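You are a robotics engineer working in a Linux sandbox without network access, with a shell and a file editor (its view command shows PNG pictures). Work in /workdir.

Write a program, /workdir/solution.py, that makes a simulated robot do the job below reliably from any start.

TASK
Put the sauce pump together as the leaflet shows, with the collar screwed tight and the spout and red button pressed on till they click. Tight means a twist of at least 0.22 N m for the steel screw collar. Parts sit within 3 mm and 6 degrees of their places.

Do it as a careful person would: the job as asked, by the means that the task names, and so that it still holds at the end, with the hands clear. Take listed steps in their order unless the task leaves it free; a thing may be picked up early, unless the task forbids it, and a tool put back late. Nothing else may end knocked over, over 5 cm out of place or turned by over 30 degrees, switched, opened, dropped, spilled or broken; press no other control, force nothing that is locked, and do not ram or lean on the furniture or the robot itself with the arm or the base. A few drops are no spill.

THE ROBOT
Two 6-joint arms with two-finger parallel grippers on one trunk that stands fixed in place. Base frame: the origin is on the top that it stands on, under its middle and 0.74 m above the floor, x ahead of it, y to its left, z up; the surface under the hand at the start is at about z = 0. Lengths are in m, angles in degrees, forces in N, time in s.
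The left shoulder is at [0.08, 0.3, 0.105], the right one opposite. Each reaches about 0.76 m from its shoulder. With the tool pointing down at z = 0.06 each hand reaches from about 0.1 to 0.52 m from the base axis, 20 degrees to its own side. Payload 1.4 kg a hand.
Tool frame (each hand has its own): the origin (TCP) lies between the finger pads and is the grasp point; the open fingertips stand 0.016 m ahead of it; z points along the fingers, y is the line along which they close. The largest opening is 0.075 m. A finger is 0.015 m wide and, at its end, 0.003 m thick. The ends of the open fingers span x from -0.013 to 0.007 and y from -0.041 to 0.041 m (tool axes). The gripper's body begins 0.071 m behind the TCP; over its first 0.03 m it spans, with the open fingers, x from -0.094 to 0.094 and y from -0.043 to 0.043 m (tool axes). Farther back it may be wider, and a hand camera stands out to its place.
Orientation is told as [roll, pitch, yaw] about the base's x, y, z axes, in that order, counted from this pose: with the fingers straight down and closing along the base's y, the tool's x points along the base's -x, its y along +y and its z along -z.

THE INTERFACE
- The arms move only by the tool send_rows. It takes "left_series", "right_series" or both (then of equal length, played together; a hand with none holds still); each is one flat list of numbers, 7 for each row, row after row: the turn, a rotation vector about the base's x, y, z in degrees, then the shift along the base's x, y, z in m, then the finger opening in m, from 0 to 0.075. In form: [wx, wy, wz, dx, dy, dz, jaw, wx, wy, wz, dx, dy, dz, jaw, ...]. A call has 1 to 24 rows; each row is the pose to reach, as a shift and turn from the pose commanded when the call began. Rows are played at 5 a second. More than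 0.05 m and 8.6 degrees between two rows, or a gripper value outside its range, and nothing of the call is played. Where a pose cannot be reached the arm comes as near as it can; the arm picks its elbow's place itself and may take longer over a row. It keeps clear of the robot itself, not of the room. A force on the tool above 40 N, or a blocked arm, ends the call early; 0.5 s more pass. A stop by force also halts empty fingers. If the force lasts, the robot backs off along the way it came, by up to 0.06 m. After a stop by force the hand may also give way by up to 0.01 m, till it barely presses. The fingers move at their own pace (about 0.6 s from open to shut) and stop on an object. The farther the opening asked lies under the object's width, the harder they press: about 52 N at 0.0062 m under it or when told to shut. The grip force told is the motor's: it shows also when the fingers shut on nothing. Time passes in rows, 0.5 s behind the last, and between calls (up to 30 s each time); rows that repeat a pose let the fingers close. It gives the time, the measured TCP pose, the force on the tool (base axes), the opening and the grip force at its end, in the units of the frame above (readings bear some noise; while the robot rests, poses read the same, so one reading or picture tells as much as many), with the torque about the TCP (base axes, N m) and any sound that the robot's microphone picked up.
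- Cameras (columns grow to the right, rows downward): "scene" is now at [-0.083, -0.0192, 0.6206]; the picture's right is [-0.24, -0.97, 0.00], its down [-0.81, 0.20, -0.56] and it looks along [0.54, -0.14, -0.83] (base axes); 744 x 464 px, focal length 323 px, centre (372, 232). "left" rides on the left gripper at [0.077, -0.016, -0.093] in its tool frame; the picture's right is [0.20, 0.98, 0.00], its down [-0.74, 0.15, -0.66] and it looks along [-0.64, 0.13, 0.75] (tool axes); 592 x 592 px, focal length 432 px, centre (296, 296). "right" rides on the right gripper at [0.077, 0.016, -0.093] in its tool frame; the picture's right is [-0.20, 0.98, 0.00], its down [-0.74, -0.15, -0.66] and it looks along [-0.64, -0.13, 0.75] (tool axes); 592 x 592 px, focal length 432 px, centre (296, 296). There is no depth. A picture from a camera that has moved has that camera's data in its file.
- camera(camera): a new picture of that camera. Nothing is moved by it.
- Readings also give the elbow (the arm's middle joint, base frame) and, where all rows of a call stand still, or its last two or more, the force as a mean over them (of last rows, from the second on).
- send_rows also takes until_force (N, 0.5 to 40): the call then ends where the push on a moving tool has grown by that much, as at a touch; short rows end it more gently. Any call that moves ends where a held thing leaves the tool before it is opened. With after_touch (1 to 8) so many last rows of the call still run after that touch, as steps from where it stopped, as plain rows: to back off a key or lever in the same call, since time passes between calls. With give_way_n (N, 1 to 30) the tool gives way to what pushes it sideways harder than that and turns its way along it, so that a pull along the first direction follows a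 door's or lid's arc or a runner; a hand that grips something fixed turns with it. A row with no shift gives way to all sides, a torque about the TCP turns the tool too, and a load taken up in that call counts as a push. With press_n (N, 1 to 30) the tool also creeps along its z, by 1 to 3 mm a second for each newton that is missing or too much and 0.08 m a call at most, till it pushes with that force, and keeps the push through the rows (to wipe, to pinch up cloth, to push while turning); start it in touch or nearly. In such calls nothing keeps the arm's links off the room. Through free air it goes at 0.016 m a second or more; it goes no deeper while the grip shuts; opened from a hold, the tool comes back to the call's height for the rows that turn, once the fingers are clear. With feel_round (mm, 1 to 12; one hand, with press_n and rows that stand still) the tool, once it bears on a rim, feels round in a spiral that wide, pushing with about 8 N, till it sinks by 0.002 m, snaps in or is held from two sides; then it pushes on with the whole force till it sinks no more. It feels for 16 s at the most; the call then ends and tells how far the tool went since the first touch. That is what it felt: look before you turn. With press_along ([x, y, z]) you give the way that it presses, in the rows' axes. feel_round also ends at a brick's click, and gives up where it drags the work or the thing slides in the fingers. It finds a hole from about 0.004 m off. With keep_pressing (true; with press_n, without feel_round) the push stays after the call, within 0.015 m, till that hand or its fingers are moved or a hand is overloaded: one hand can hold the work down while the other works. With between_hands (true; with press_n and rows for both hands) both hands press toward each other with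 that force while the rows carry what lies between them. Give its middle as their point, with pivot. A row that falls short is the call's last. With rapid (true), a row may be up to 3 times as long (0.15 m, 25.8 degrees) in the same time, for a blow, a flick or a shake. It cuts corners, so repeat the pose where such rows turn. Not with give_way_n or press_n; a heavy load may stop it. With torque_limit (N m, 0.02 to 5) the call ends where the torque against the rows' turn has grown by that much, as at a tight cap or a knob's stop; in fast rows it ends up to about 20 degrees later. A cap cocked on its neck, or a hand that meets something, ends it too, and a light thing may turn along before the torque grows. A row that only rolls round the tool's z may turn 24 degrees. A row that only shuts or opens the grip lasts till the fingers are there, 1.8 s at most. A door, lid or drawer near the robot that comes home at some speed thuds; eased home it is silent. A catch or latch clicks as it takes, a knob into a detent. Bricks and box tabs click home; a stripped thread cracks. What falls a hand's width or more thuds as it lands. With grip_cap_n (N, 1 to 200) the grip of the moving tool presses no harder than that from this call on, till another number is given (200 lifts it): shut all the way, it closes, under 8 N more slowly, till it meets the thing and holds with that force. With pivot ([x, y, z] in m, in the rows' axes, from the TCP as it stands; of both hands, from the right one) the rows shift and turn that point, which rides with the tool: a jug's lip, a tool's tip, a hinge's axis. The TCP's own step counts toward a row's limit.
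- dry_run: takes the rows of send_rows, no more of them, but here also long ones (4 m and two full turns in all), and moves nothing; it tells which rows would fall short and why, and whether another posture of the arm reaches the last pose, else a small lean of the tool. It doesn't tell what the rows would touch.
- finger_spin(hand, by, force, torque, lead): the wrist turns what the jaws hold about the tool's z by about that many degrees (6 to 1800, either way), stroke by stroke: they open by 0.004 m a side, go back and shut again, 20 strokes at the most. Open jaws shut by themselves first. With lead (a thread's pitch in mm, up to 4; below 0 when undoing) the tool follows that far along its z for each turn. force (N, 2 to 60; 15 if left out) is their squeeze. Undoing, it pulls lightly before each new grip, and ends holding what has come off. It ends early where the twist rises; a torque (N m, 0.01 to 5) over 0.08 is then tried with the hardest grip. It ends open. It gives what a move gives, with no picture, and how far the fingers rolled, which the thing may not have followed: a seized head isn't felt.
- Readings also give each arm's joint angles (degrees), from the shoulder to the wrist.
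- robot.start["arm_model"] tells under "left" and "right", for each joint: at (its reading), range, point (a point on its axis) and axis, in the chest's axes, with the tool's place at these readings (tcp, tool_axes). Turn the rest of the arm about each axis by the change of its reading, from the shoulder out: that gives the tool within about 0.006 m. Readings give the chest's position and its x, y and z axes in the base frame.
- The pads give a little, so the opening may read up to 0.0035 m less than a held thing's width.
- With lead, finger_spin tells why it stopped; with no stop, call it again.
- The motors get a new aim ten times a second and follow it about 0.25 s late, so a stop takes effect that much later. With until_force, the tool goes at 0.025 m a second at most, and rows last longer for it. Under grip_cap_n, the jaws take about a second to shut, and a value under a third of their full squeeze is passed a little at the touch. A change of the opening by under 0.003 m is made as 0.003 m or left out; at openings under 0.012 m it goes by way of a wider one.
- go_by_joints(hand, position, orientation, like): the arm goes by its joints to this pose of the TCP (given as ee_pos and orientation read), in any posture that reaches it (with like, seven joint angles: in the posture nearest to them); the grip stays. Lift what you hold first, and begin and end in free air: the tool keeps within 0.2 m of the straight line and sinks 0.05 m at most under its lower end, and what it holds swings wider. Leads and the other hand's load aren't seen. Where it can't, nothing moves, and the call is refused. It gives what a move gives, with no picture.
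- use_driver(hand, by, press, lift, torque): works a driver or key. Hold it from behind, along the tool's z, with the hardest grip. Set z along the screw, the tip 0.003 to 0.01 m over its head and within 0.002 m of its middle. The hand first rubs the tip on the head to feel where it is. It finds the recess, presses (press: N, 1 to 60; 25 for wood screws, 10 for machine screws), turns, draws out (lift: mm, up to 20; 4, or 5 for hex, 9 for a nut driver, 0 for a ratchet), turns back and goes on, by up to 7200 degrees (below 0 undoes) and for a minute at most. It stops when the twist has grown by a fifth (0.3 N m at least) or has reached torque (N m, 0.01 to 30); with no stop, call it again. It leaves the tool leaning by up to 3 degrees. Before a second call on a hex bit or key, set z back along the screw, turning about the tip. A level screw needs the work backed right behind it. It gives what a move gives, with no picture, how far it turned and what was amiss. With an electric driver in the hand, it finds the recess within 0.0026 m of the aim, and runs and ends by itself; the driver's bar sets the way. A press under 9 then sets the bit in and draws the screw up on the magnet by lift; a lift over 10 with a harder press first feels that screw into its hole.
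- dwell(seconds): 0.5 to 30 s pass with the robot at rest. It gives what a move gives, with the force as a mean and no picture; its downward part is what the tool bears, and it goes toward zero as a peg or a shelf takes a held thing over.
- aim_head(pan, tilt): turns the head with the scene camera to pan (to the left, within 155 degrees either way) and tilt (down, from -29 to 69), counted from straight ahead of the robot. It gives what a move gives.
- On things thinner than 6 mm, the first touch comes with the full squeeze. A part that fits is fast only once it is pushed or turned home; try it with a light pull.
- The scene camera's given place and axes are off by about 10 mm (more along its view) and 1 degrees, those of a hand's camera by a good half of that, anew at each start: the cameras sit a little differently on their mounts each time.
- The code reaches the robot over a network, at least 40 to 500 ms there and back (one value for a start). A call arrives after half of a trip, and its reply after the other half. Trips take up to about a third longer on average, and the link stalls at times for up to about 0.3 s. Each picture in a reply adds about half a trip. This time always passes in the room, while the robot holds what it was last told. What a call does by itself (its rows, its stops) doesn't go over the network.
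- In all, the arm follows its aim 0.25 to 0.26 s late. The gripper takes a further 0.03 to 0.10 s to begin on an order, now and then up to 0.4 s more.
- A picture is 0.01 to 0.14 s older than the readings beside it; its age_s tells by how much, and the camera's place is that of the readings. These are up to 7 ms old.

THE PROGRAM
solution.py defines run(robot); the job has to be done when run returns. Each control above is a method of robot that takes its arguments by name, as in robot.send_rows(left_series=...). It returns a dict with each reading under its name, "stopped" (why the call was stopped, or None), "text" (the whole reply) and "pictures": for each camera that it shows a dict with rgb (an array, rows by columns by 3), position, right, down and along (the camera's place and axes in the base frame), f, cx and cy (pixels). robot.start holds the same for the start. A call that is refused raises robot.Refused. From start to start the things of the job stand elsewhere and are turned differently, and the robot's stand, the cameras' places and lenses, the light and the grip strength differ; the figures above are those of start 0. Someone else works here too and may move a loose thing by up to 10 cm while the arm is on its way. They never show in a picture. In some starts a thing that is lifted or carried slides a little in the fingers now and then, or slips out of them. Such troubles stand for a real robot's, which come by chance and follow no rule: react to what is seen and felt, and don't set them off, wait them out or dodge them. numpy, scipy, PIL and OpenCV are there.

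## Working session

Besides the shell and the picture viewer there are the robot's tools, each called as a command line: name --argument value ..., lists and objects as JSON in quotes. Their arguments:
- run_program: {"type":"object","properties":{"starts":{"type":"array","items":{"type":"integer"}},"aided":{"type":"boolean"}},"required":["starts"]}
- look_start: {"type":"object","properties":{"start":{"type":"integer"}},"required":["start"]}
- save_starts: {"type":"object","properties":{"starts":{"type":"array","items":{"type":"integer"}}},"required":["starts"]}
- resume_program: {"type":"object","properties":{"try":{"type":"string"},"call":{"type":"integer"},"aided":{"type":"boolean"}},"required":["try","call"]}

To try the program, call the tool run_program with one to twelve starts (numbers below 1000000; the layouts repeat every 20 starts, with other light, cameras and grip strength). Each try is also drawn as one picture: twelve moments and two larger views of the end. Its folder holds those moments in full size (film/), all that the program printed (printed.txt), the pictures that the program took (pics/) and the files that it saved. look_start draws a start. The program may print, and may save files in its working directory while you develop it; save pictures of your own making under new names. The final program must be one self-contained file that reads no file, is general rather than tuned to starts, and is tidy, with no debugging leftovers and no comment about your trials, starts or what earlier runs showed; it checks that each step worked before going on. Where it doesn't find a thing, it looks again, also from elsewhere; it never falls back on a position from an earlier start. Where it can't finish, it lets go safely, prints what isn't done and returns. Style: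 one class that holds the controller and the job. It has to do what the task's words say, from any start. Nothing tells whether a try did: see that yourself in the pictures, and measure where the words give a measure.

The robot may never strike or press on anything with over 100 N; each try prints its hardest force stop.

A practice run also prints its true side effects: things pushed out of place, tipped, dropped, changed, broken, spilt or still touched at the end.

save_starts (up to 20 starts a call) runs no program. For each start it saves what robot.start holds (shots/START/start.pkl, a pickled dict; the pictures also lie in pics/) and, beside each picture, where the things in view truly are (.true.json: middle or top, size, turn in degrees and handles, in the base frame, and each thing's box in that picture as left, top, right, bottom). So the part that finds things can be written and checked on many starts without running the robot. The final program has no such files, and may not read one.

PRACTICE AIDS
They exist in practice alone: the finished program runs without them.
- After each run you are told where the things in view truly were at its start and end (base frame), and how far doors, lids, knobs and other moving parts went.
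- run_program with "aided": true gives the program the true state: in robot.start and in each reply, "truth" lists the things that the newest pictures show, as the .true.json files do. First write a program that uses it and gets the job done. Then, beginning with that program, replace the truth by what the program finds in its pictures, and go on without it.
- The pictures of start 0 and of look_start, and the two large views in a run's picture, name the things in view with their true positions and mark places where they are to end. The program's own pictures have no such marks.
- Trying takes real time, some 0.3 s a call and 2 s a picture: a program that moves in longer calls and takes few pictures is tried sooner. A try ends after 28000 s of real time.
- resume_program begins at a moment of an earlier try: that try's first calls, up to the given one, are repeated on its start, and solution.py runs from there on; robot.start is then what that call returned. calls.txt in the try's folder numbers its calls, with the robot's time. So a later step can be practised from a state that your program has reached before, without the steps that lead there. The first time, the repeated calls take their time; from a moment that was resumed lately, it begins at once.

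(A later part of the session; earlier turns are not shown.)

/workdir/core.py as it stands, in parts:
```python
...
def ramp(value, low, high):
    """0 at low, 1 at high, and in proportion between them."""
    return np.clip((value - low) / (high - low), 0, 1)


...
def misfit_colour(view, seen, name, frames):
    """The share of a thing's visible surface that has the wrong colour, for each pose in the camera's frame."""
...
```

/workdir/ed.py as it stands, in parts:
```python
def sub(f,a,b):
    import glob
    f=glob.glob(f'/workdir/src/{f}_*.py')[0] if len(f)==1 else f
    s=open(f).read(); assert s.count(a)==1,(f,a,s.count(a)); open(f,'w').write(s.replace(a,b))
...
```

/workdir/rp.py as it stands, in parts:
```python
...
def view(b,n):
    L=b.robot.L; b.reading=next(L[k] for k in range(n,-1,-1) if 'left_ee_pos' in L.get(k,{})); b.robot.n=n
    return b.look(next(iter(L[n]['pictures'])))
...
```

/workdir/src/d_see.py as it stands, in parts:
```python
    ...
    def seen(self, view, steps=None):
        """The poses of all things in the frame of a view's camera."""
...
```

```bash
cd /workdir && cat src/a_geom.py src/b_vision.py
```

```text
"""Put a sauce pump together with two arms: jar, lid, barrel, ball, spring, piston, collar, spout, button.

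Things are found by fitting their known shapes to the edges in the pictures. The same fits calibrate
the arms, and steer each part over its place while the idle hand watches from the side.
Poses are 4 x 4 matrices, lengths are in m and angles in degrees.
"""
from collections import namedtuple
from functools import lru_cache, partial
from itertools import islice, product
from types import SimpleNamespace

import cv2
import numpy as np
from numpy.linalg import inv, norm
from scipy.optimize import least_squares
from scipy.spatial.distance import cdist
from scipy.spatial.transform import Rotation

X, Y, Z = np.eye(3)
SIDE = {"left": 1, "right": -1}
OTHER = {"left": "right", "right": "left"}


# ---------------------------------------------------------------------------------------------- poses

def unit(v):
    return np.asarray(v, float) / (norm(v, axis=-1, keepdims=True) + 1e-12)


def pose(place=(0, 0, 0), turn=np.eye(3)):
    """A pose, or a stack of them, from a place and a rotation matrix."""
    place, turn = np.asarray(place, float), np.asarray(turn, float)
    out = np.zeros(np.broadcast_shapes(place.shape[:-1], turn.shape[:-2]) + (4, 4))
    out[..., :3, :3], out[..., :3, 3], out[..., 3, 3] = turn, place, 1
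    return out


def spin(axis, degrees):
    """The rotation about an axis by an angle, or a stack of them."""
    x, y, z = unit(axis)
    cross = np.array([[0, -z, y], [z, 0, -x], [-y, x, 0]])
    angle = np.radians(degrees)[..., None, None]
    return np.eye(3) + np.sin(angle) * cross + (1 - np.cos(angle)) * (cross @ cross)


def turned(axis, degrees):
    return pose(turn=spin(axis, degrees))


def turn_of(vector):
    """The rotation matrix of a rotation vector."""
    return Rotation.from_rotvec(vector, degrees=True).as_matrix()


def vector_of(turn):
    """The rotation vector of a rotation matrix or a pose."""
    return Rotation.from_matrix(turn[..., :3, :3]).as_rotvec(degrees=True)


def carry(frame, points):
    """Points given in a frame, or in each of a stack of frames, as seen from outside."""
    points = np.asarray(points, float)
    origin = frame[..., :3, 3] if points.ndim == 1 else frame[..., None, :3, 3]
    return points @ np.swapaxes(frame[..., :3, :3], -1, -2) + origin


def nudged(frame, step, pivot=(0, 0, 0)):
    """The frame shifted by step[:3] and turned by step[3:] about one of its points, in the outer axes."""
    centre = carry(frame, pivot)
    return pose(centre + step[..., :3], turn_of(step[..., 3:])) @ pose(-centre) @ frame


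def between(first, last, share):
    """The poses at these shares of the straight way from one pose to another."""
    share = np.asarray(share, float)
    shift, twist = (last - first)[:3, 3], vector_of(last[:3, :3] @ first[:3, :3].T)
    return pose(first[:3, 3] + share[..., None] * shift, spin(twist, share * norm(twist)) @ first[:3, :3])


def bearing(direction):
    """A direction's angle about the vertical."""
    return np.degrees(np.arctan2(direction[..., 1], direction[..., 0]))


def slant(frame):
    """How far a frame's z is from upright."""
    return np.degrees(np.arccos(np.clip(frame[..., 2, 2], -1, 1)))


def wrapped(degrees, period=360):
    return (degrees + period / 2) % period - period / 2


def ramp(value, low, high):
    """0 at low, 1 at high, and in proportion between them."""
    return np.clip((value - low) / (high - low), 0, 1)


def tool_turn(azimuth, lean):
    """The tool's axes when its fingers point down, leaning towards an azimuth with the camera behind."""
    return spin(Z, np.asarray(azimuth, float)) @ spin(Y, -np.asarray(lean, float)) @ np.diag([-1., 1, -1])


# ----------------------------------------------------------------------------------------------- arms

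UPPER_ARM, FOREARM, FOREARM_RISE, WRIST = 0.264, 0.245, 0.060, 0.074
SHOULDER = np.array([0.02, 0, 0.105])
TOOL = pose((0.1663, 0, -0.0441), spin(Y, 90))
JOINT_LOW = np.array([-140, -86, -66, -86, -80, -115.])
JOINT_HIGH = np.array([140, 116, 83, 86, 80, 115.])
FOOT_PLATE = (0.033, 0.097)  # the half sides of the plate that an arm stands on
LINK_RADII = np.repeat([0.04, 0.048, 0.053, 0.034, 0.05, 0.04], [8, 1, 2, 6, 1, 11])
SHOULDER_BEADS, ELBOW_BEADS = 14, 18  # how many of the links' spheres lie about the shoulder, and up to the elbow


def arm_foot(hand):
    return np.array([0.06, 0.3 * SIDE[hand], 0])


def forward(joints):
    """From the arm's foot: the tool's pose, and both ends of the plinth, post, upper arm, forearm and wrist motor."""
    q = np.asarray(joints, float)
    shoulder = turned(Z, q[..., 0]) @ pose(SHOULDER, spin(Y, q[..., 1]))
    elbow = shoulder @ pose(UPPER_ARM * Z, spin(Y, q[..., 2]))
    wrist = elbow @ pose((FOREARM, 0, FOREARM_RISE), spin(Y, q[..., 3]))
    hand = wrist @ pose(WRIST * X, spin(Z, q[..., 4]) @ spin(X, q[..., 5]))
    top = shoulder[..., :3, 3]
    ends = [(0, -0.076, 0.046), (0, 0.076, 0.046), top * (1, 1, 0), top, top, elbow[..., :3, 3],
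            carry(elbow, FOREARM_RISE * Z), wrist[..., :3, 3], hand[..., :3, 3], carry(wrist, WRIST * X + 0.065 * Z)]
    return hand @ TOOL, np.stack(np.broadcast_arrays(*ends), -2)


def inverse(tool):
    """The joint angles for a tool pose given from the arm's foot; NaN where it is too far."""
    hand = tool @ inv(TOOL)
    swing = bearing(hand[..., :3, 3])
    hand = turned(Z, -swing) @ hand
    pitch = np.arctan2(-hand[..., 2, 0], hand[..., 0, 0])
    yaw = np.arcsin(np.clip(hand[..., 1, 0], -1, 1))
    roll = np.arctan2(-hand[..., 1, 2], hand[..., 1, 1])
    out = hand[..., 0, 3] - WRIST * np.cos(pitch) - SHOULDER[0]
    up = hand[..., 2, 3] + WRIST * np.sin(pitch) - SHOULDER[2]
    length = np.hypot(FOREARM, FOREARM_RISE)
    cosine = (out ** 2 + up ** 2 - UPPER_ARM ** 2 - length ** 2) / (2 * UPPER_ARM * length)
    bend = np.arccos(np.where(np.abs(cosine) < 1, cosine, np.nan))
    shoulder = np.arctan2(out, up) - np.arctan2(length * np.sin(bend), UPPER_ARM + length * np.cos(bend))
    elbow = bend - np.arctan2(FOREARM, FOREARM_RISE)
    angles = np.degrees([shoulder, elbow, pitch - shoulder - elbow, yaw, roll])
    return np.stack([swing, *wrapped(angles)], -1)


def joint_room(joints):
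    """Degrees left to the nearest end of a joint's range; negative where the pose is out of reach."""
    return np.nan_to_num(np.minimum(joints - JOINT_LOW, JOINT_HIGH - joints).min(-1), nan=-99)


def joint_way(stops, step):
    """Joint angles along straight legs between the stops, so close that the tool goes a step at the most."""
    way = [np.array(stops[:1])]
    for first, last in zip(stops, stops[1:]):
        tools = forward(np.linspace(first, last, 11))[0]
        shift = norm(np.diff(tools[:, :3, 3], axis=0), axis=1).max()
        turn = norm(vector_of(tools[1:] @ inv(tools[:-1])), axis=1).max()
        way.append(np.linspace(first, last, 2 + int(10 * max(shift, turn / 200) / step))[1:])
    return np.vstack(way)


OPEN = 0.075
# Cross-sections of a finger from its tip back, in mm: z, highest x, lowest x, inner y, outer y.
FINGER = np.array([[16, 6.3, -4.2, 0.3, 3.1], [8, 7.2, -10.6, 0, 3.9], [-3, 6.9, -20.4, 0.3, 6],
                   [-15, 7.6, -31, 1, 8.1], [-30, 7.4, -44.1, 1.8, 14.7], [-45, 7.5, -56, 2.4, 20.9],
                   [-60, 7.6, -68, 3, 26.6], [-71, 7.6, -80, 3, 28]]) / 1000


def finger_corners(opening):
    """The corners of both fingers' cross-sections in the tool frame: finger, section, corner, xyz."""
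    return np.array([[[(row[i], side * (opening / 2 + row[j]), row[0]) for i in (1, 2) for j in (3, 4)]
                      for row in FINGER] for side in (1, -1)])


def beads(first, last, count, radius):
    """A row of spheres, each as x, y, z and radius."""
    return np.c_[np.linspace(first, last, count), np.full(count, radius)]


def body_beads(hand):
    """Spheres (x, y, z, radius) that wrap the gripper's body and its camera, in the tool frame."""
    camera = (0.084, -0.017 * SIDE[hand], -0.101)
    plate = [beads((-0.081, y, -0.086), (0, y, -0.086), 5, 0.016) for y in (-0.031, 0, 0.031)]
    return np.vstack([*plate, beads(camera, camera, 1, 0.017), beads((-0.01, 0, -0.125), camera, 8, 0.008),
                      beads((-0.044, 0, -0.115), (-0.044, 0, -0.166), 3, 0.037)])


def finger_points(opening):
    """Points on both fingers, in the tool frame."""
    corners = finger_corners(opening)
    edges = np.concatenate([corners, (corners[:, 1:] + corners[:, :-1]) / 2], 1)
    faces = [edges[:, 2:, :2] * share + edges[:, 2:, 2:] * (1 - share) for share in (1 / 3, 2 / 3)]
    return np.vstack([points.reshape(-1, 3) for points in (edges, *faces)])


def thinned(radii):
    """Which spheres to keep for a rough test: all that have a size, and a third of the bare points."""
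    return (radii > 0) | (np.arange(len(radii)) % 3 == 0)


def link_beads(ends):
    """Spheres that wrap an arm's links, from their ends."""
    centres = np.concatenate([np.linspace(ends[..., 2 * k, :], ends[..., 2 * k + 1, :], count, axis=-2)
                              for k, count in enumerate((7, 3, 8, 8, 3))], -2)
    return np.concatenate([centres, 0 * centres[..., :1] + LINK_RADII[:, None]], -1)


def own_gap(spheres, tools, ends):
    """The least gap from spheres that ride on a tool to its arm up to the elbow, in each of a stack of postures."""
    own = carry(inv(tools), link_beads(ends)[:, :ELBOW_BEADS, :3])
    gaps = cdist(own.reshape(-1, 3), spheres[:, :3]) - spheres[:, 3]
    return (gaps.min(1).reshape(len(own), -1) - LINK_RADII[:ELBOW_BEADS]).min(1) - 0.005


# --------------------------------------------------------------------------------------------- things

# A piece is a rounded rectangle (half sides a and b, grown by radius) drawn out from low to high along z.
Piece = namedtuple("Piece", "radius low high bore a b frame", defaults=(0, 0, 0, None))
BOARD_TOP = 0.012
SHAPES = {
    "board": (Piece(0.001, 0, 0.0114, 0, 0.129, 0.379),),
    "leaflet": (Piece(0.001, -0.001, 0, 0, 0.149, 0.209, pose((0.0748, 0, 0.137), spin(Y, -60))),),
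    "jar": (Piece(0.012, 0.002, 0.112, 0.0095, 0.048, 0.038),),
    "lid": (Piece(0.0085, 0.0005, 0.009, 0, 0.048, 0.038), Piece(0.0197, 0.012, 0.0338, 0.0155),
            Piece(0.014, 0.0092, 0.0118, 0, 0.048, 0.038)),
    "barrel": (Piece(0.015, 0.0008, 0.099), Piece(0.019, 0.0985, 0.105, 0.0124)),
    "rest": (Piece(0.02, 0.0005, 0.0103),),
    "ball": (Piece(0.008, 0, 0.016),),
    "spring": (Piece(0.0113, 0.0003, 0.0543),),
    "piston": (Piece(0.012, 0.0007, 0.0145), Piece(0.0059, 0.0145, 0.0795)),
    "collar": (Piece(0.0246, 0.0002, 0.0245), Piece(0.023, 0.025, 0.0262, 0.0064), Piece(0.0213, 0.0002, 0.0003)),
    "spout": (Piece(0.016, 0.0008, 0.0257), Piece(0.0045, 0.026, 0.0337),
              Piece(0.0046, 0.015, 0.066, frame=pose((0, 0, 0.02), spin(X, 90))),
              Piece(0.0045, 0.002, 0.0145, frame=pose((0, -0.066, 0.02), spin(X, 146)))),
    "button": (Piece(0.02, 0.0005, 0.012), Piece(0.017, 0.0149, 0.015), Piece(0.005, 0.0005, 0.0006)),
}


# How each part is handled, in the order of the leaflet. seat is the height of its foot over the jar's when it is in
# place. pinch is the height on the part that is gripped, depths tell how far ahead of the TCP that may lie.
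Part = namedtuple("Part", "base seat width pinch depths lean")
PARTS = {
    "jar": Part("board", 0, 0.0025, 0.096, (0.004,), 20),
    "lid": Part("jar", 0.104, 0.0394, 0.0255, (0.007,), 25),
    "barrel": Part("lid", 0.041, 0.038, 0.102, (0.008, 0.0115), 35),
    "ball": Part("barrel", 0.047, 0.016, 0.008, (0.0115, 0.0125), 5),
    "spring": Part("barrel", 0.063, 0.024, 0.042, (0.004, 0.0115), 35),
    "piston": Part("barrel", 0.118, 0.0116, 0.063, (0.002, 0.0115), 35),
    "collar": Part("piston", 0.125, 0.049, 0.0145, (0.007, 0.011, 0.015), 30),
    "spout": Part("piston", 0.184, 0.032, 0.0145, (0.007, 0.011, 0.015), 35),
    "button": Part("spout", 0.21, 0.04, 0.01, (0.0105, 0.013), 35),
}
PERIOD = {"jar": 180, "lid": 180, "spout": 360}  # the turn after which a thing that isn't round looks the same
SLENDER = {"barrel": 87.7, "spring": 90, "piston": 95.3}  # the slant at which they lie
# The slants at which the parts rest with one side on the board and the other on the table.
ASTRIDE = {"jar": (9,), "lid": (9,), "spout": (16,), "collar": (21,), "button": (30,),
           **dict.fromkeys(SLENDER, (30, 42, 54, 66))}
HOLLOW = {"collar": 0.021}  # how far a part passes over the top of its base before it meets it
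# How the squat parts lie when they have fallen over.
TOPPLED = {"collar": spin(Y, [90, 180]), "button": spin(Y, [90, 180]),
           "spout": [spin(X, dip) @ spin(Y, side * roll) for dip, roll in ((8.9, 90), (8, 146)) for side in (1, -1)]}


def hold(name, azimuth, lean, depth):
    """The tool's pose in the frame of a part that it grips."""
    return pose(Z * PARTS[name].pinch, tool_turn(azimuth, lean)) @ pose(-np.multiply.outer(depth, Z))


BALL_HOLD = hold("ball", 0, 30, 0.011)  # the ball has no upright, so it is seated like this however it was taken


@lru_cache(maxsize=16)
def holds(name):
    """All holds of a part, by place and kind, and how well each suits it.

    The jar is held by a wall, the others round their axis. The last two places on the spout are on its nozzle.
    """
    part = PARTS[name]
    leans = np.arange(-110, 111, 10) + part.lean % 10 if name in SLENDER else np.arange(-25, 61, 5)
    leans, depths = np.array(list(product(leans, part.depths))).T
    liking = 1 - np.abs(leans - part.lean) / 200 - (depths - part.depths[0]) * 15
    if name == "jar":
        walls = [turned(Z, 90 * k) @ pose((0.0488, 0.0588)[k % 2] * Y) for k in range(4)]
        return np.array([wall @ hold(name, azimuth, leans, depths) for wall in walls for azimuth in (0, 180)]), liking
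    grid = hold(name, np.arange(0, 360, 10)[:, None], leans, depths)
    if name == "spout":
        grid = np.concatenate([grid, pose((0, -0.05, 0.0055)) @ grid[[9, 27]]])
        liking = liking - 0.3 * np.abs(grid[..., 1, 1]) - 0.5 * by_nozzle(grid)
    if name == "ball":  # finger tips that touch its rest push it away
        liking = liking * ramp(carry(grid, finger_points(part.width))[..., 2].min(-1), 0, 0.0035) ** 2
    inner = finger_corners(0.004)[:, :5, ::2]
    inner = np.linspace(*np.moveaxis(np.linspace(inner[:, :-1], inner[:, 1:], 4), 3, 0), 10).reshape(-1, 3)
    inner = inner + np.sign(inner) * Y * span(name, grid)[..., None, None] / 2
    return grid, liking * (distance(name, carry(grid, inner)).min(-1) > 0.0012)


def righting_holds(name):
    """The holds of a part that has fallen over, from all round the axis about which it is turned back."""
    angles = np.arange(-180, 180, 5)
    if name == "spout":
        grid = pose((0, -0.048, 0.02), spin(Y, angles[:, None, None]) @ tool_turn([[90], [270]], [0, 15, 30]))
    else:
        grid = pose(middle(name) * 0.8, tool_turn([[0], [180]], angles))
    return grid.reshape(-1, 4, 4) @ pose(-0.012 * Z)
< truncated lines 311-591 >
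...ype(int), int(2 + view.focal * radius / centre[2]), 1, -1)
            view.cover[(mask > 0) & (view.cover > centre[2])] = centre[2]


# ------------------------------------------------------------------------------------------- outlines

def hidden(name, eye, points):
    """Which points the thing hides from the eye, all given in the thing's frame."""
    out = np.zeros(len(points), bool)
    for piece in SHAPES[name] if name != "ball" else ():
        start = within(piece, points)
        ray = within(piece, eye) - start + 1e-9
        low = np.array([-piece.a - piece.radius, -piece.b - piece.radius, piece.low]) + 0.0003
        high = np.array([piece.a + piece.radius, piece.b + piece.radius, piece.high]) - 0.0003
        ends = np.array([low - start, high - start]) / ray
        enter, leave = np.maximum(ends.min(0).max(1), 0), np.minimum(ends.max(0).min(1), 1)
        hit = np.flatnonzero(leave > enter)
        if len(hit):
            inside = start[hit, :2] + np.linspace(enter[hit], leave[hit], 9)[..., None] * ray[hit, :2]
            across = norm(np.maximum(np.abs(inside) - (piece.a, piece.b), 0), axis=2)
            out[hit] |= (across < piece.radius - 0.0003).any(0)
    return out


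def outline(name, eye, step):
    """Points on the edges and contours of a thing that an eye sees, and the directions of the lines there."""
    if name == "ball":
        round_about = rim(0.008, 0, 0, step)[1]
        ray = unit(eye - middle(name))
        axes = np.array([unit(np.cross(ray, Z)), np.cross(ray, unit(np.cross(ray, Z)))])
        return middle(name) + 0.008 * round_about @ axes, np.cross(ray, round_about @ axes)
    points, lines = [], []
    for piece in SHAPES[name]:
        here, along = [], []
        rims = [(piece.radius, piece.high), (piece.bore, piece.high), (piece.radius, piece.low)]
        for radius, height in rims[:3 if piece.high - piece.low > 0.0015 else 2]:
            if radius:
                ring, normals = rim(radius, piece.a, piece.b, step)
                here.append(at_height(ring, height))
                along.append(at_height(normals[:, ::-1] * (-1, 1), 0))
        heights = np.linspace(piece.low, piece.high, 2 * int((piece.high - piece.low) / step) + 1)[1::2]
        for corner, side in product(set(product((piece.a, -piece.a), (piece.b, -piece.b))), (1, -1)):
            ray = within(piece, eye)[:2] - corner
            angle = np.arctan2(ray[1], ray[0]) + side * np.arccos(min(piece.radius / norm(ray), 1))
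            normal = np.array([np.cos(angle), np.sin(angle)])
            if (normal * corner >= 0).all():
                here.append(np.c_[np.tile(corner + piece.radius * normal, (len(heights), 1)), heights])
                along.append(np.tile(Z, (len(heights), 1)))
        points.append(without(piece, np.vstack(here)))
        lines.append(without(piece, np.vstack(along)) - without(piece, np.zeros(3)))
    points, lines = np.vstack(points), np.vstack(lines)
    shown = ~hidden(name, eye, points)
    if name == "spring":  # only its silhouette counts
        facing = (points - middle(name)) * (eye - points)
        shown &= (facing[:, :2].sum(1) < 1e-6) | (facing[:, 2] < 0)
    return points[shown], lines[shown]


def unhidden(view, seen, name, points):
    """Which points of a thing show, with all things' poses given in the camera's frame."""
    points = carry(seen[name], points)
    shown, ray = in_sight(view, points), unit(carry(seen[name], middle(name)))
    for other, frame in seen.items():
        near = norm(np.cross(carry(frame, middle(other)), ray)) < size(other) + 1.5 * size(name)
        if near and other not in (name, "board"):
            back = inv(frame)
            shown &= ~hidden(other, back[:3, 3], carry(back, points))
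    return shown


def traced(view, seen, name):
    """A thing's visible outline: the points in its own frame, their pixels, and the normals in the picture."""
    frame = seen[name]
    spacing = (2.5 if view.camera == "scene" else 4) * (3 if name in ("board", "leaflet") else 1)
    points, lines = outline(name, inv(frame)[:3, 3], spacing / zoom(view, frame) / 1000)
    shown = unhidden(view, seen, name, points)
    points, lines = points[shown], lines[shown]
    spots = pixels(view, carry(frame, points))
    along = unit(pixels(view, carry(frame, points + lines * 1e-4)) - spots)
    return points, spots, along[:, ::-1] * (1, -1)


def agreement(field, spots, normals):
    """How well the picture's edges run along an outline at each of its points, from -1 to 1."""
    doubled = np.c_[normals[:, 0] ** 2 - normals[:, 1] ** 2, 2 * normals[:, 0] * normals[:, 1]]
    return (sample(field, spots) * doubled).sum(-1)


def nearest_edges(image, spots, normals, reach):
    """For each outline point, the offset along its normal to the best edge within reach, and its strength."""
    steps = np.arange(-reach - 2, reach + 3)
    across, along = spots[:, None] + steps[:, None] * normals[:, None], normals[:, None, ::-1] * (1, -1)
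    profile = sum(np.atleast_3d(sample(image, across + side * along)) for side in (-1.5, 0, 1.5))
    slope = norm(profile[:, 2:] - profile[:, :-2], axis=2) / 6
    before, here, after = slope[:, :-2], slope[:, 1:-1], slope[:, 2:]
    peak = (here >= before) & (here > after)
    offset = steps[2:-2] + peak * (before - after) / np.minimum(before - 2 * here + after, -1e-6) / 2
    best = np.arange(len(spots)), (peak * here / (here + 8) * np.exp(-1.4 * (offset / reach) ** 2)).argmax(1)
    return offset[best], (here * peak)[best]


def misfit_colour(view, seen, name, frames):
    """The share of a thing's visible surface that has the wrong colour, for each pose in the camera's frame."""
    points = core(name)
    points = points[unhidden(view, seen, name, points)]
    if not len(points):
        return 0
    return 1 - sample(suits(view, name, zoom(view, seen[name])), pixels(view, carry(frames, points))).mean(-1)


def evidence(view, seen, name, frames, blurred_by):
    """How much speaks for a thing standing at each of several nearby poses, given in the camera's frame."""
    points, _, normals = traced(view, seen, name)
    if len(points) < 6:
        return np.zeros(len(frames))
    scale = zoom(view, seen[name])
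    field = grain(view, name == "spring", scale if name == "spring" else 0, rounded(max(blurred_by * scale, 0.8)))
    fit = agreement(field, pixels(view, carry(frames, points)), normals).mean(-1)
    par = 0.2 if COLOUR[name] in ("pale", "steel", "green") else -0.05
    return len(points) * (fit - par - 0.7 * misfit_colour(view, seen, name, frames))


def support(view, seen, name):
    """The share of a thing's visible outline that lies on edges of the picture, and the number of its points.

    Edges that run only one way may belong to anything, so the direction with the least support limits the share.
    """
    _, spots, normals = traced(view, seen, name)
    if len(spots) < 6:
        return 0, 0
    scale = zoom(view, seen[name])
    source = (True, scale) if name == "spring" else (False, 0)
    slack = 1 + scale * (1 if name == "spring" else 0.25)
    offset, strength = nearest_edges(edge_image(view, *source), spots, normals, int(slack + 1.5))
    along = agreement(grain(view, *source, 1), spots + offset[:, None] * normals, normals)
    good = ramp(np.abs(offset), slack + 0.5, slack - 0.5) * ramp(strength, 1, 3) * ramp(along, 0, 0.2)
    facing = (normals @ spin(Z, np.arange(0, 180, 15))[:, :2, 0].T) ** 4
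    share = min(good.mean(), 2 * ((good @ facing + 3 * good.mean()) / (facing.sum(0) + 3)).min())
    return share * (1 - ramp(misfit_colour(view, seen, name, seen[name]), 0.25, 0.9)), len(spots)


def stacked(poses, count):
    """The things' poses as stacks with one for each of so many trials, and those of the first trial."""
    stacks = {name: np.broadcast_to(frames, (count, 4, 4)) for name, frames in poses.items()}
    return stacks, {name: frames[0] for name, frames in stacks.items()}


def adjust(layout, spreads, names, reaches, start):
    """Fit unknowns of the given spreads so that the named things' outlines fall on the pictures' edges.

    layout turns stacks of trial values, keyed like spreads, into views with the things' poses in their cameras' frames.
    """
    spread = np.concatenate(list(spreads.values()))
    cuts = np.cumsum([len(values) for values in spreads.values()])[:-1]
    state = np.concatenate([start.get(key, 0 * values) for key, values in spreads.items()]) / np.maximum(spread, 1e-9)
    probes = np.eye(len(spread) + 1)[:, 1:] / 1000
    for reach in reaches:
        rows = [np.zeros((0, len(spread) + 2))]
        for view, poses in layout(dict(zip(spreads, np.split((state + probes) * spread, cuts, 1)))):
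            stacks, seen = stacked(poses, len(probes))
            for name in names:
                points, spots, normals = traced(view, seen, name)
                if len(points):
                    image = edge_image(view, name == "spring", zoom(view, seen[name]) if name == "spring" else 0)
                    near = max(2, reach // 2) if view.camera == "scene" else reach
                    moved = ((pixels(view, carry(stacks[name][1:], points)) - spots) * normals).sum(-1).T * 1000
                    offset, strength = nearest_edges(image, spots, normals, near)
                    scatter = max(near / 4, 0.6) * (3 if name == "spring" else 1)
                    rows.append(np.c_[moved / scatter, offset / scatter, strength])
        rows, change = np.vstack(rows), np.zeros(len(spread))
        slope, offset, strength = rows[:, :-2], rows[:, -2], rows[:, -1]
        for softness in (4, 2, 1.5, 1.5, 1.5):
            weight = strength / (strength + 6) / (1 + ((offset - slope @ change) / softness) ** 2) ** 2 / 3
            firmness = slope.T @ (slope * weight[:, None]) + np.eye(len(spread))
            change = np.linalg.solve(firmness, slope.T @ (weight * offset) - state)
        state += change
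    return dict(zip(spreads, np.split(state * spread, cuts)))


def finger_misfit(view, mount, opening, spots):
    """The distance in pixels from these spots to the fingers' outline, as a camera on this mount sees it."""
    gaps = []
    for finger in pixels(view, carry(inv(mount), finger_corners(opening)[:, :-1].reshape(-1, 3))).reshape(2, -1, 4, 2):
        for corners in np.concatenate([finger[:-1], finger[1:]], 1):
            hull = corners[cv2.convexHull(corners.astype(np.float32), returnPoints=False)[:, 0]]
            normals = unit(np.roll(hull, -1, 0) - hull)[:, ::-1] * (1, -1)
            gaps.append((spots @ normals.T - (normals * hull).sum(1)).max(1))
    return np.min(gaps, 0)


def find_mount(view, told, opening):
    """Where a hand camera truly sits on its tool, from the outline of the dark fingers on a light ground."""
    light = blur(view.rgb.max(2), 0.6)
    level = cv2.threshold(light.astype(np.uint8), 0, 1, cv2.THRESH_OTSU)[0]
    labels = cv2.connectedComponents(cv2.morphologyEx(np.uint8(light < level), cv2.MORPH_OPEN, disc(2)))[1]
    fingers = np.isin(labels, labels[-150:-30]) & (labels > 0)
    contours = cv2.findContours(np.uint8(fingers), cv2.RETR_LIST, cv2.CHAIN_APPROX_NONE)[0]
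    spots = np.vstack(contours)[::3, 0].astype(float)
    spots = spots[((spots > (5, 120)) & (spots < 2 * view.centre - (5, 120))).all(1)]
    normals = unit(sample(np.dstack(slopes(light)), spots))
    offset, strength = nearest_edges(light, spots, normals, 3)
    spots = (spots + offset[:, None] * normals)[strength > 8]
    spread, state = np.array([0.005] * 3 + [0.4] * 3), np.zeros(6)
    for scatter in (30, 15, 8, 4, 2, 1):
        def residuals(trial):
            gap = finger_misfit(view, nudged(told, trial * spread), opening, spots) / scatter
            return np.r_[0.6 * gap / np.sqrt(1 + gap ** 2), trial]
        state = least_squares(residuals, state, max_nfev=8).x
    return nudged(told, state * spread)


def on_level(view, eye, spots, height):
    """Where the rays through these pixels meet a level plane."""
    rays = at_height((spots - view.centre) / view.focal, 1) @ eye[:3, :3].T
    return eye[:3, 3] + rays * ((height - eye[2, 3]) / rays[:, 2:])


def square(step, count):
    """Level shifts of up to so many steps each way."""
    steps = step * np.arange(-count, count + 1)
    return at_height(np.array(list(product(steps, steps))), 0)


def attitudes(name, board, place, fineness, toppled=False):
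    """How a thing may rest near a place: upright, lying, tipped over the board's edge, or even toppled."""
    upright = spin(Z, np.arange(0, PERIOD.get(name, 1), fineness))
    depth, outward = board_edge(board, place)
    floors = {BOARD_TOP * (depth + slack > 0) for slack in (-0.015, 0.015)}
    turns = [(turn, floor) for turn in upright for floor in floors]
    for fall in [spin(Y, SLENDER[name])] if name in SLENDER else TOPPLED.get(name, ()) if toppled else ():
        turns += [(turn, floor) for turn in spin(Z, np.arange(0, 360, fineness)) @ fall for floor in floors]
    if -size(name) - 0.02 < depth < 0.02:
        turns += [(spin(np.cross(Z, outward), tip) @ turn, 0) for turn in upright for tip in ASTRIDE.get(name, ())]
    return [laid(name, pose(turn=turn), floor) for turn, floor in turns]


def can_rest(name, frame, things):
    """Whether a thing could stay in this pose: borne by the board or the table, and inside nothing else."""
    points = carry(frame, np.vstack(skin(name)))
    depth = board_edge(things["board"], carry(frame, middle(name)))[0]
    sunk = (floor_under(things["board"], points, 0.005) - points[:, 2]).max() + SHAPES[name][0].low
    borne = depth > -0.012 if lowest(name, frame) > BOARD_TOP / 2 else depth < 0.004 and sunk < 0.005
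    from_foot = np.abs(np.abs(points) - arm_foot("left"))[:, :2]
    clear = norm(from_foot, axis=1).min() > 0.055 and (from_foot > FOOT_PLATE).any(1).all()
    behind = within(SHAPES["leaflet"][0], carry(inv(things["leaflet"]) @ frame, middle(name)))
    clear &= behind[2] > 0 or abs(behind[1]) > SHAPES["leaflet"][0].b
    return borne and clear and all(distance(other, carry(inv(things[other]), points)).min() > -0.008
                                   for other in things if other not in (name, "board"))


def unexplained(view, seen):
    """Which pixels show neither the arms, nor a known thing, nor the board's green edge."""
    mask, green = np.uint8(view.cover < 1), cv2.dilate(np.uint8(colours(view)["green"] > 0.5), disc(2))
    for name, frame in seen.items():
        for points in skin(name):
            points = carry(frame, points)
            if (points[:, 2] > 0.02).any():
                spots = np.clip(pixels(view, points), -9000, 9000).round().astype(np.int32)
                if name == "board":
                    for ring in np.split(spots, 2):
                        mask |= cv2.polylines(0 * green, [cv2.convexHull(ring)], True, 1, 3) & green
                else:
                    cv2.fillConvexPoly(mask, cv2.convexHull(spots), 1)
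    return cv2.dilate(mask, disc(3)) == 0
```

```bash
cd /workdir && python3 - <<'E'
from ed import *
sub('b','''    return share * (1 - ramp(misfit_colour(view, seen, name, seen[name]), 0.25, 0.9)), len(spots)
''','''    glossy = name == "lid" and view.camera != "scene"  # from near by, the lid mirrors the light
    return share * (1 if glossy else 1 - ramp(misfit_colour(view, seen, name, seen[name]), 0.25, 0.9)), len(spots)
''')
E
python3 build.py && cat src/d_see.py && cat exp/lib.py | head -50
```

```text
    # ---- seeing

    def look(self, camera):
        """Take a picture, and keep with it how the arms stand."""
        view = new_view(camera, self.robot.camera(camera=camera)["pictures"][camera])
        view.joints = {hand: self.joints(hand) for hand in SIDE}
        view.openings = {hand: self.reading[hand + "_width"] for hand in SIDE}
        view.play = np.zeros(6)
        view.n = getattr(self.robot, 'n', 0)  # dev
        self.cover(view)
        if self.load and self.load.name == "spring":
            ends = carry(self.seen(view)["spring"], [0 * Z, 0.05 * Z])
            if abs(unit(ends[1] - ends[0]) @ unit(ends[0])) < 0.7:
                view.coiling = np.float32(unit(np.diff(pixels(view, ends), axis=0)[0]))
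        return view

    def eye(self, view, steps):
        """The true pose of a view's camera, with trial steps of the calibration and of this view alone."""
        still = np.zeros(6)
        if view.camera == "scene":
            return view.told @ nudged(self.mount["scene"], steps.get("scene", still))
        tool = self.arm(view.camera, view.joints[view.camera], steps.get(view.camera, 0))[0]
        return nudged(tool, view.play + steps.get(id(view), still)) @ self.mount[view.camera]

    def cover(self, view):
        """Mark where the arms are in the way."""
        view.cover[:] = 9
        back = inv(self.eye(view, {}))
        for hand in SIDE:
            tool, ends = self.arm(hand, view.joints[hand])
            for finger in carry(back @ tool, finger_corners(view.openings[hand]).reshape(-1, 3)).reshape(2, -1, 4, 3):
                for corners in np.concatenate([finger[:-1], finger[1:]], 1):
                    cover_hull(view, corners, 3 if hand == view.camera else 4)
            if hand == view.camera:
                view.cover[-100:] = 0
            else:
                for frame, spheres in ((tool, body_beads(hand)), (np.eye(4), link_beads(ends))):
                    cover_beads(view, carry(back @ frame, spheres[:, :3]), np.minimum(spheres[:, 3] + 0.003, 0.045))

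    def moved(self, steps):
        """The things' poses after these steps. What is loose stays on its ground, what is built goes with the pump."""
        frames = dict(self.things)
        for name in frames.keys() & steps.keys():
            frames[name] = nudged(frames[name], steps[name], middle(name))
            if name not in self.built:
                frames[name] = laid(name, frames[name], lowest(name, self.things[name]))
        if "pump" in steps:
            shift = nudged(self.things["jar"], steps["pump"], NECK) @ inv(self.things["jar"])
            frames.update({name: shift @ frames[name] for name in self.built})
        return frames

    def regripped(self, steps):
        """The held part's pose in the tool frame after these steps."""
        return nudged(self.load.grip, steps.get(self.load.name, np.zeros(6)), inv(self.load.grip)[:3, 3])

    def seen(self, view, steps=None):
        """The poses of all things in the frame of a view's camera."""
        steps = steps or {}
        frames = self.moved(steps)
        if self.load:
            hand = self.load.hand
            frames[self.load.name] = self.arm(hand, view.joints[hand], steps.get(hand, 0))[0] @ self.regripped(steps)
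        back = inv(self.eye(view, steps))
        return {name: back @ frame for name, frame in frames.items()}

    def freedom(self, name, shift=0.01):
        """How far a thing's pose may be off, in place and turn."""
        if self.load and name == self.load.name:
            # The spring's outline is too soft to tell one hand camera how far away it is.
            scales = {"spout": (1, 1, 1, 4, 1, 4), "ball": 0, "spring": "scene" not in self.onlookers}
            return np.array([0.004, 0.001, 0.004, 1.5, 4, 1.5]) * scales.get(name, 1)
        if name in self.built:
            return np.array([0.0003, 0.0003, 0.0005, 0.3, 0.3, 1.5 if name == "lid" else 0.3]) * (name != "jar")
        tip = 10 * (10 < abs(slant(self.things[name]) - 90) < 88)
        return np.array([shift, shift, 0, tip, tip, 10])

    def estimate(self, views, names, reaches, more, start):
        """The steps that fit the named things, and any more unknowns, to the views."""
        spreads = {**{name: self.freedom(name) for name in names}, **more}
        return adjust(lambda trial: [(view, self.seen(view, trial)) for view in views], spreads, names, reaches, start)

    def fit(self, views, names, reaches, more=None, starts=({},)):
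        """Fit from each of the starts, and take over the result that the views bear out best."""
        results = [self.estimate(views, names, reaches, more or {}, start) for start in starts]
        steps = max(results, key=lambda result: self.shows(views, names, result)[0] if len(results) > 1 else 0)
        self.things = self.moved(steps)
        self.mount["scene"] = nudged(self.mount["scene"], steps.get("scene", np.zeros(6)))
        self.trim = {hand: self.trim[hand] + steps.get(hand, 0) for hand in SIDE}
        if self.load:
            self.load.grip = self.regripped(steps)
        for view in views:
            view.play = view.play + steps.get(id(view), 0)

    def shows(self, views, names, steps=None):
        """The share of these things' outlines that the views bear out, and the number of points looked at."""
        shares, counts = np.array([support(view, self.seen(view, steps), name) for view in views for name in names]).T
        return shares @ counts / max(counts.sum(), 1), counts.sum()

    def likely_places(self, name, view, count):
        """Where on and round the board a view has unexplained edges with a thing's colour."""
        places = np.array(list(product(np.arange(-0.25, 0.25, 0.005), np.arange(-0.5, 0.5, 0.005), [BOARD_TOP])))
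        places = carry(self.things["board"], places) + middle(name)
        points = carry(inv(self.eye(view, {})), places)
        shown = in_sight(view, points) & (places[:, 0] > 0.08) & (np.abs(places[:, 1]) < 0.56)
        if shown.any():
            scale = zoom(view, pose(np.median(points[shown], 0)))
            free = unexplained(view, self.seen(view)) + np.float32(0.15)
            busy = ramp(norm(np.dstack(slopes(tone(view) - blur(tone(view), 4))), axis=2), 3, 9)
            cue = blur(busy * free, 4 * scale) * suits(view, name, scale) * free
            width = {"jar": 35, "lid": 25, "barrel": 14}.get(name, 9)
            score = sample(blur(cue, width * scale), pixels(view, points)[None])[0] * shown
            for _ in range(count):
                if score.max() > 0.02:
                    yield places[score.argmax()]
                    score *= norm(places - places[score.argmax()], axis=1) > 0.025 + size(name) / 3

    def guesses(self, name, view, near):
        """Poses in which a thing may rest, near a pose or wherever a view suggests, the likeliest first."""
        step = 0.0015 + 0.043 * size(name)
        shifts, best = pose(square(step, 12 if name in ("barrel", "piston") else 8)), {}
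        seen, eye = self.seen(view), self.eye(view, {})
        count = {"collar": 16, "jar": 3, "lid": 3, "button": 3}.get(name, 7)
        places = self.likely_places(name, view, count) if near is None else [carry(near, middle(name))]
        fineness = np.degrees(2 * step / size(name))
        for index, place in enumerate(places):
            for attitude in attitudes(name, self.things["board"], place, fineness, self.failures > 0):
                centre, ray = carry(attitude, middle(name)), place - eye[:3, 3]
                base = pose(place + ray * (centre - place)[2] / ray[2] - centre) @ attitude
                score = evidence(view, {**seen, name: inv(eye) @ base}, name, inv(eye) @ shifts @ base, 640 * step)
                way = bearing(attitude[:3, 2]) // 120 if slant(attitude) > 80 else 0
                kind = index, lowest(name, attitude) > BOARD_TOP / 2, slant(attitude) // 12, way
                if score.max() > best.get(kind, (-np.inf,))[0]:
                    best[kind] = score.max(), shifts[score.argmax()] @ base
        ranked = [frame for _, frame in sorted(best.values(), key=lambda guess: -guess[0])]
        return (frame for frame in [near] * (near is not None) + ranked if self.credible(name, frame))

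    def credible(self, name, frame):
        """Whether a thing can rest in this pose, and hasn't been looked for there in vain."""
        centre, in_vain = carry(frame, middle(name)), self.refuted.get(name, ())
        return can_rest(name, frame, self.things) and all(norm(centre - place) > 0.02 for place in in_vain)

    def refute(self, name, frame):
        """Note that a thing isn't to be had where it was taken to be."""
        self.things.pop(name, None)
        self.refuted.setdefault(name, []).append(carry(frame, middle(name)))

    def find(self, name, views, near=None, least=10):
        """Search the first view for a thing and check the guesses in all views. Tells how clearly it shows, or 0."""
        self.things.pop(name, None)
        results = [(0, None)]
        for guess in list(islice(self.guesses(name, views[0], near), 8)):
            self.things[name] = guess
            self.fit(views, [name], (12, 8, 4, 3))
            share, count = self.shows(views, [name])
            frame = self.things.pop(name)
            if share > 0.45 and self.credible(name, frame):
                favour = (1.1 if slant(frame) < 1 else 1) * (3 if name == "ball" else 1)
                results.append((count * (share - 0.35) * favour, frame))
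        weight, frame = max(results, key=lambda result: result[0])
        self.note = round(weight)  # dev
        self.say('find', name, views[0].camera, round(weight), frame is not None and frame[:3, 3] * 1000)  # dev
        if weight < least:
            return 0
        self.things[name] = frame
        if name == "jar":
            self.label_vote = 0
            self.read_label(views)
        return weight

    def read_label(self, views):
        """Turn the jar's pose round if these and earlier views have its label on the other side."""
        patch = np.array(list(product(np.linspace(-0.03, 0.03, 9), [-0.0505], np.linspace(0.05, 0.07, 5))))
        vote = self.label_vote
        for view, side in product(views, (1, -1)):
            seen, points = self.seen(view), patch * (1, side, 1)
            facing = max(-side * unit(inv(seen["jar"])[:3, 3] - points[22])[1] - 0.1, 0)
            red = sample(colours(view)["red"], pixels(view, carry(seen["jar"], points))[None])[0]
            vote += side * facing * ((red - 0.2) * unhidden(view, seen, "jar", points)).mean()
        if vote < 0:
            self.things["jar"] = self.things["jar"] @ turned(Z, 180)
        self.label_vote = abs(vote)

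    def find_board(self, view):
        """The board, whose known size also corrects the scene camera, and the leaflet behind it."""
        green = cv2.morphologyEx(np.uint8(colours(view)["green"] > 0.5), cv2.MORPH_OPEN, disc(2))
        _, labels, stats, _ = cv2.connectedComponentsWithStats(green)
        areas = stats[:, cv2.CC_STAT_AREA] * (np.arange(len(stats)) > 0)
        spots = np.argwhere(np.isin(labels, np.flatnonzero(areas > max(areas.max() / 10, 500))))[:, ::-1]
        if not len(spots):
            return False
        centre, _, angle = cv2.minAreaRect(on_level(view, view.told, spots, BOARD_TOP)[:, :2].astype(np.float32))
        self.things["board"] = pose((*centre, 0), spin(Z, wrapped(angle, 90)))
        self.fit([view], ["board"], (20, 12, 6, 4), {"scene": SCENE_SPREAD})
        seen, back, trials = self.seen(view), inv(self.eye(view, {})), []
        for side, yaw in product((-0.2, 0, 0.2), range(-12, 13, 3)):
            base = pose(self.things["board"][:3, 3] + (0.18, side, 0), spin(Z, yaw))
            frames = pose(square(0.006, 17)) @ base
            score = evidence(view, {**seen, "leaflet": back @ base}, "leaflet", back @ frames, 4)
            trials.append((score.max(), frames[score.argmax()]))
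        self.things["leaflet"] = max(trials, key=lambda trial: trial[0])[1]
        self.fit([view], ["board", "leaflet"], (10, 6, 4), {"scene": SCENE_SPREAD})
        return self.shows([view], ["board"])[0] > 0.4

    def search(self, views, names, spreads, blurred_by, count=500):
        """Search at random, ever more finely, for the steps under which the views show the named things."""
        spread = np.concatenate(list(spreads.values()))
        cuts = np.cumsum([len(values) for values in spreads.values()])[:-1]
        best = np.zeros((1, len(spread)))
        for width, softness in ((1, 1), (0.5, 0.75), (0.3, 0.55), (0.15, 0.35), (0.08, 0.2)):
            offspring = self.chance.choice(best, count) + width * self.chance.normal(size=(count, len(spread)))
            trials = np.vstack([best, offspring])
            steps, score = dict(zip(spreads, np.split(trials * spread, cuts, 1))), -(trials ** 2).sum(1) / 4
            for view in views:
                stacks, seen = stacked(self.seen(view, steps), len(trials))
                for name in names:
                    weight = 3 if name in LANDMARKS else 1
                    score += weight * evidence(view, seen, name, stacks[name], softness * blurred_by)
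            best = trials[np.argsort(-score)[:15]]
        return dict(zip(spreads, np.split(best[0] * spread, cuts)))

    def rough_trim(self, views):
        """Search for an arm's joint offsets: steps under which its views show the known things, or None."""
        hand, names = views[0].camera, list(self.things)
        spread = ARM_SPREAD + np.r_[1, np.zeros(5), 0.01, 0.01, 0]
        spreads = {hand: spread} | dict.fromkeys(names, np.zeros(6)) | {id(view): PLAY_SPREAD for view in views}
        for _ in range(4):
            start = self.search(views, names, {hand: spread}, 14, 1500)
            steps = self.estimate(views, names, (16, 12, 8, 5, 4), spreads, start)
            shares, counts = np.transpose([self.shows([view], names, steps) for view in views])
            self.note += [shares.round(2)]  # dev
            if (counts > 40).sum() > 2 and shares[counts > 40].min() > 0.4:
                return {key: step for key, step in steps.items() if key not in names}
        return None

    def register(self, view):
        """Correct what is known of a hand's pose, for the posture that it has now, by the things in its view."""
        names, spreads = [name for name in self.things if name != "spring"], {view.camera: DRIFT_SPREAD}
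        things, starts = self.things, ({}, self.search([view], names, spreads, 6))
        self.fit([view], names, (10, 7, 5, 3), {name: self.freedom(name) / 10 for name in names} | spreads, starts)
        self.things = things

    def find_pump(self, views, shift, turn):
        """Search the first view for the pump, which may have been shifted and turned by about so much."""
        spreads = {"pump": np.array([shift, shift, 0, 0, 0, turn])}
        starts = {}, *(self.search(views[:1], self.built, spreads, 8 + 200 * shift, 2000) for _ in range(3))
        self.fit(views, self.built, (12, 8, 5, 3), spreads, starts)

    def fit_pump(self, views, names, more=None):
        """Fit the pump, the named parts and the hands' poses to close views. Tells how well the pump shows in them."""
        spreads = dict.fromkeys(SIDE, DRIFT_SPREAD / 2) | dict.fromkeys(LANDMARKS, PLAY_SPREAD) | {"pump": PUMP_SPREAD}
        self.fit(views, [*names, *self.built, *LANDMARKS], (6, 4, 3, 3, 2), spreads | (more or {}))
        return self.shows(views, self.built)[0]

    def review(self, views):
        """Find anew what the first view doesn't show in its known place. Tells whether a thing has moved."""
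        before = dict(self.things)
        if self.built and self.missed(views[0], self.built):
            self.find_pump(views, 0.055, 20)
            share, count = self.shows(views, self.built)
            self.say('pump missed', round(share, 2), count, (self.things['jar'] - before['jar'])[:3, 3] * 1000)  # dev
            if share < 0.45 or count < 80:
                self.things = dict(before)
        loose = before.keys() - set(self.built)
        for name in FINDING_ORDER:
            if name in loose and self.missed(views[0], [name]) and not self.find(name, views):
                self.things[name] = before[name]
        if {"ball", "rest"} <= loose and norm((before["ball"] - before["rest"])[:2, 3]) < 0.008:
            self.things["ball"] = self.things["rest"] @ inv(before["rest"]) @ before["ball"]
        return not all(same_place(name, before[name], self.things[name]) for name in before)

    def missed(self, view, names):
        """Whether a view should show these things, and doesn't."""
        slack = {view.camera: SCENE_SPREAD / 20} if view.camera == "scene" else {}
        share, count = self.shows([view], names, self.estimate([view], names, (4, 4), slack, {}))
        return count > 12 and share < 0.35

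    def calibrate(self, scene, views):
        """Fit both arms' joint offsets, the scene camera and the known things to all these views at once."""
        start = {}
        self.note = []  # dev
        for hand in SIDE:
            start.update(self.rough_trim([view for view in views if view.camera == hand]) or {})
            if hand not in start:
                return False
        spreads = {name: self.freedom(name, 0.05) for name in self.things} | {id(view): PLAY_SPREAD for view in views}
        spreads |= {"scene": SCENE_SPREAD, "left": ARM_SPREAD, "right": ARM_SPREAD}
        self.fit([scene, *views], list(self.things), (8, 6, 4, 3, 3), spreads, [start])
        self.calibrated = dict(self.trim)
        for view in (scene, *views):
            self.cover(view)
        return True
def truth(b,*names):
    for t in b.robot.truth or []:
        if t['name'].split()[-1] in names: b.say('TRUE',t['name'].split()[-1],t['centre'],'yaw',t['yaw'],'tilt',t['tilt'],t['foot_top_z'])
def pics(b,tag): b.snap([b.look('left'),b.look('right')],tag)
def upgrade(b):
    for k,v in dict(label_vote=1,screwed=0,tight=False,clicks=0,failures=0).items(): b.__dict__.setdefault(k,v)
    return b
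def ending(b):
    b.snap([b.look('scene')],'end'); truth(b,*PARTS); b.say('END')
def whole(robot):
    b=PumpBuilder(Logged(robot))
    b.build(); ending(b)
def onward(robot,d,tag,n,recover=False,first=None):
    b=upgrade(_resume(robot,f'/workdir/runs/{d}/st_{tag}.pkl',n))
    if first: first(b)
    todo=[recover]
    def step(name):
        if todo.pop() if todo else False: raise RuntimeError('resumed')
        b.add(name)
    for name in list(PARTS)[len(b.built):]:
        if not b.persist(name,partial(step,name)): break
    b.persist('hands',b.leave); ending(b)
def topple(b,name,tilts,end):
    import textwrap
    s=open('/workdir/src/e_plan.py').read(); s=s[s.index('    def righting'):s.index('    def plan')]
    s=textwrap.dedent(s).replace('[90] if slant(frame) > 120 else [5, 15, 25, 35]',str(tilts)).replace(' * (1 - slant(ends) / 200)','')
    g=dict(globals()); exec(s,g)
    def plan(n):
        p=g['righting'](b,n)
        if p.merit<=0: raise RuntimeError('cannot topple')
        return p
    b.plan=plan; st=b.mark; b.mark=b.snap=lambda *a:None
    try: stop=b.take(name); b.set_down(stop)
    finally: del b.plan,b.mark,b.snap
    del b.things[name]; b.park(*SIDE); b.look('scene'); truth(b,name)
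def upright(b,name):
    b.failures=max(b.failures,1)
    for k in range(4):
        stop=b.take(name); truth(b,name)
        if stop is None: b.put_aside(); b.park(*SIDE); return
        b.set_down(stop)
        if slant(stop)>1: del b.things[name]
```

```bash
cd /workdir && cat src/f_job.py
```

```text
    # ---- skills

    def travel(self, hand, goal):
        """Bring the tool to a pose through free air."""
        self.trim[hand] = self.calibrated[hand]
        stops = self.route(hand, goal, 300)
        if stops is None: self.goal = goal; self.mark('noway')  # dev
        if stops is None or self.play(hand, stops):
            raise RuntimeError(f"the {hand} hand finds no free way")

    def park(self, *hands):
        """Bring these hands out of the way, in whichever order is free."""
        away = [hand for hand in hands if norm((self.tool(hand) - stance(hand, *PARKED))[:3, 3]) > 0.02]
        for hand in sorted(away, key=lambda hand: self.route(hand, stance(hand, *PARKED)) is None):
            self.travel(hand, stance(hand, *PARKED))

    def withdraw(self, hand):
        """Take the open hand away from what lies between its fingers."""
        tool = self.tool(hand)
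        up = tool[2, :3] * (1, 0, 1)  # in the plane of the fingers
        goals = tool @ pose([0.025 * up - 0.035 * Z, -0.06 * Z, 0.05 * up])
        ease = self.ease(hand, goals, self.opening[hand], other=self.joints(OTHER[hand]))
        if ease.any():
            self.glide(hand, goals[np.minimum(ease, 0.6).argmax()], 0.012)

    def grip(self, hand, opening, force=200):
        """Open or shut the fingers where they are, with this force at the most. Tells how far apart they end."""
        self.opening[hand] = opening
        self.act("send_rows", **{hand + "_series": [0, 0, 0, 0, 0, 0, opening] * 2}, grip_cap_n=force)
        return self.reading[hand + "_width"]

    def raise_arms(self):
        """Lift both hands straight up from the table, park them, and point the head at the work place."""
        for hand in SIDE:
            place = self.tool(hand)[:3, 3]
            rising = pose(place + np.linspace(0.02, 0.11, 5)[:, None] * Z, tool_turn(0, [1, 4, 10, 16, 22]))
            self.play(hand, np.minimum(self.solve(hand, rising), JOINT_HIGH - 2))
            self.play(hand, [self.solve(hand, stance(hand, *PARKED))])
        self.act("aim_head", pan=0, tilt=55)

    def survey(self):
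        """Calibrate the arms and cameras by views from well above the table, and find the things."""
        views = []
        for hand in SIDE:
            self.mount[hand] = find_mount(self.look(hand), self.told_mount[hand], self.reading[hand + "_width"])
            for swing, *numbers in SURVEY:
                self.play(hand, [self.solve(hand, stance(hand, swing - 3 * self.failures, *numbers))])
                views.append(self.look(hand))
            self.play(hand, [self.solve(hand, stance(hand, *PARKED))])
        scene = self.look("scene")
        found = self.find_board(scene) and self.find("lid", [scene]) and self.find("jar", [scene])
        if not (found and self.calibrate(scene, views)):
            self.things = {}
            raise RuntimeError("the work place isn't as expected")
        for name in FINDING_ORDER:
            self.find(name, [scene, *views])
        for name in FINDING_ORDER:
            if name not in self.things and not any(self.find(name, [view, scene], least=CLEAR) for view in views):
                self.seek(name)
        self.seek("ball")
        self.snap([scene, views[0], views[3]], 'survey')  # dev
        self.mark('survey')  # dev

    def lookouts(self):
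        """Views of the table from one place after another, each with one from the head."""
        self.park(*SIDE)
        yield [self.look("scene")]
        for hand in SIDE:
            for swing, *numbers in LOOKOUTS:
                goal = stance(hand, swing - 4 * (self.failures % 4), *numbers)
                if self.route(hand, goal) is not None:
                    self.travel(hand, goal)
                    view = self.look(hand)
                    self.register(view)
                    yield [view, self.look("scene")]
            self.park(hand)

    def seek(self, name):
        """Look for a thing till it shows clearly, or else go by its best faint sighting. Tells whether it was found."""
        if name == "ball" and "rest" in self.things and self.credible(name, pose(0.01 * Z) @ self.things["rest"]):
            self.things[name] = pose(0.01 * Z) @ self.things["rest"]
            return True
        best = 0, None
        for views in self.lookouts():
            weight = self.find(name, views, least=5)
            if weight > CLEAR:
                return True
            best = max(best, (weight, self.things.pop(name, None)), key=lambda sighting: sighting[0])
        if best[0]:
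            self.things[name] = best[1]
        else:
            self.refuted.pop(name, None)
        return name in self.things

    def turn_over(self, name, view):
        """Swap the ends of a round part's pose if a close view bears that out better."""
        frame, share = self.things[name], self.shows([view], [name])[0]
        self.things[name] = end_over_end(name, frame)
        self.fit([view], [name], (8, 5, 3, 3))
        if self.shows([view], [name])[0] < share + 0.02:
            self.things[name] = frame

    def confirm(self, name, hand):
        """Measure a part's pose with the hand close to it. Tells whether the part and all else are as planned for."""
        view, scene, planned = self.look(hand), self.look("scene"), self.things[name]
        if self.review([scene]):
            return False
        self.register(view)
        starts = {}, self.search([view], [name], {name: self.freedom(name) / 3}, 3)
        self.fit([view], [name], (8, 5, 3, 3), {hand: DRIFT_SPREAD / 4}, starts)
        if self.failures and name in ("collar", "button"):
            self.turn_over(name, view)
        fitted, share = self.things[name], self.shows([view], [name])[0]
        self.say('seen', round(share, 2), (fitted - planned)[:3, 3] * 1000, (self.trim[hand] - self.calibrated[hand]) * np.r_[[1] * 6, [1000] * 3])  # dev
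        self.snap([view], 'take_' + name)  # dev
        if share < 0.6:
            found = self.find(name, [view, scene], fitted)
            if found and not same_place(name, fitted, self.things[name]):
                return False
            if not found and share < 0.38:
                self.refute(name, planned)
                self.find(name, [view, scene], least=CLEAR)
                return False
            self.things[name] = fitted
        return same_place(name, planned, fitted, 2.5)
```

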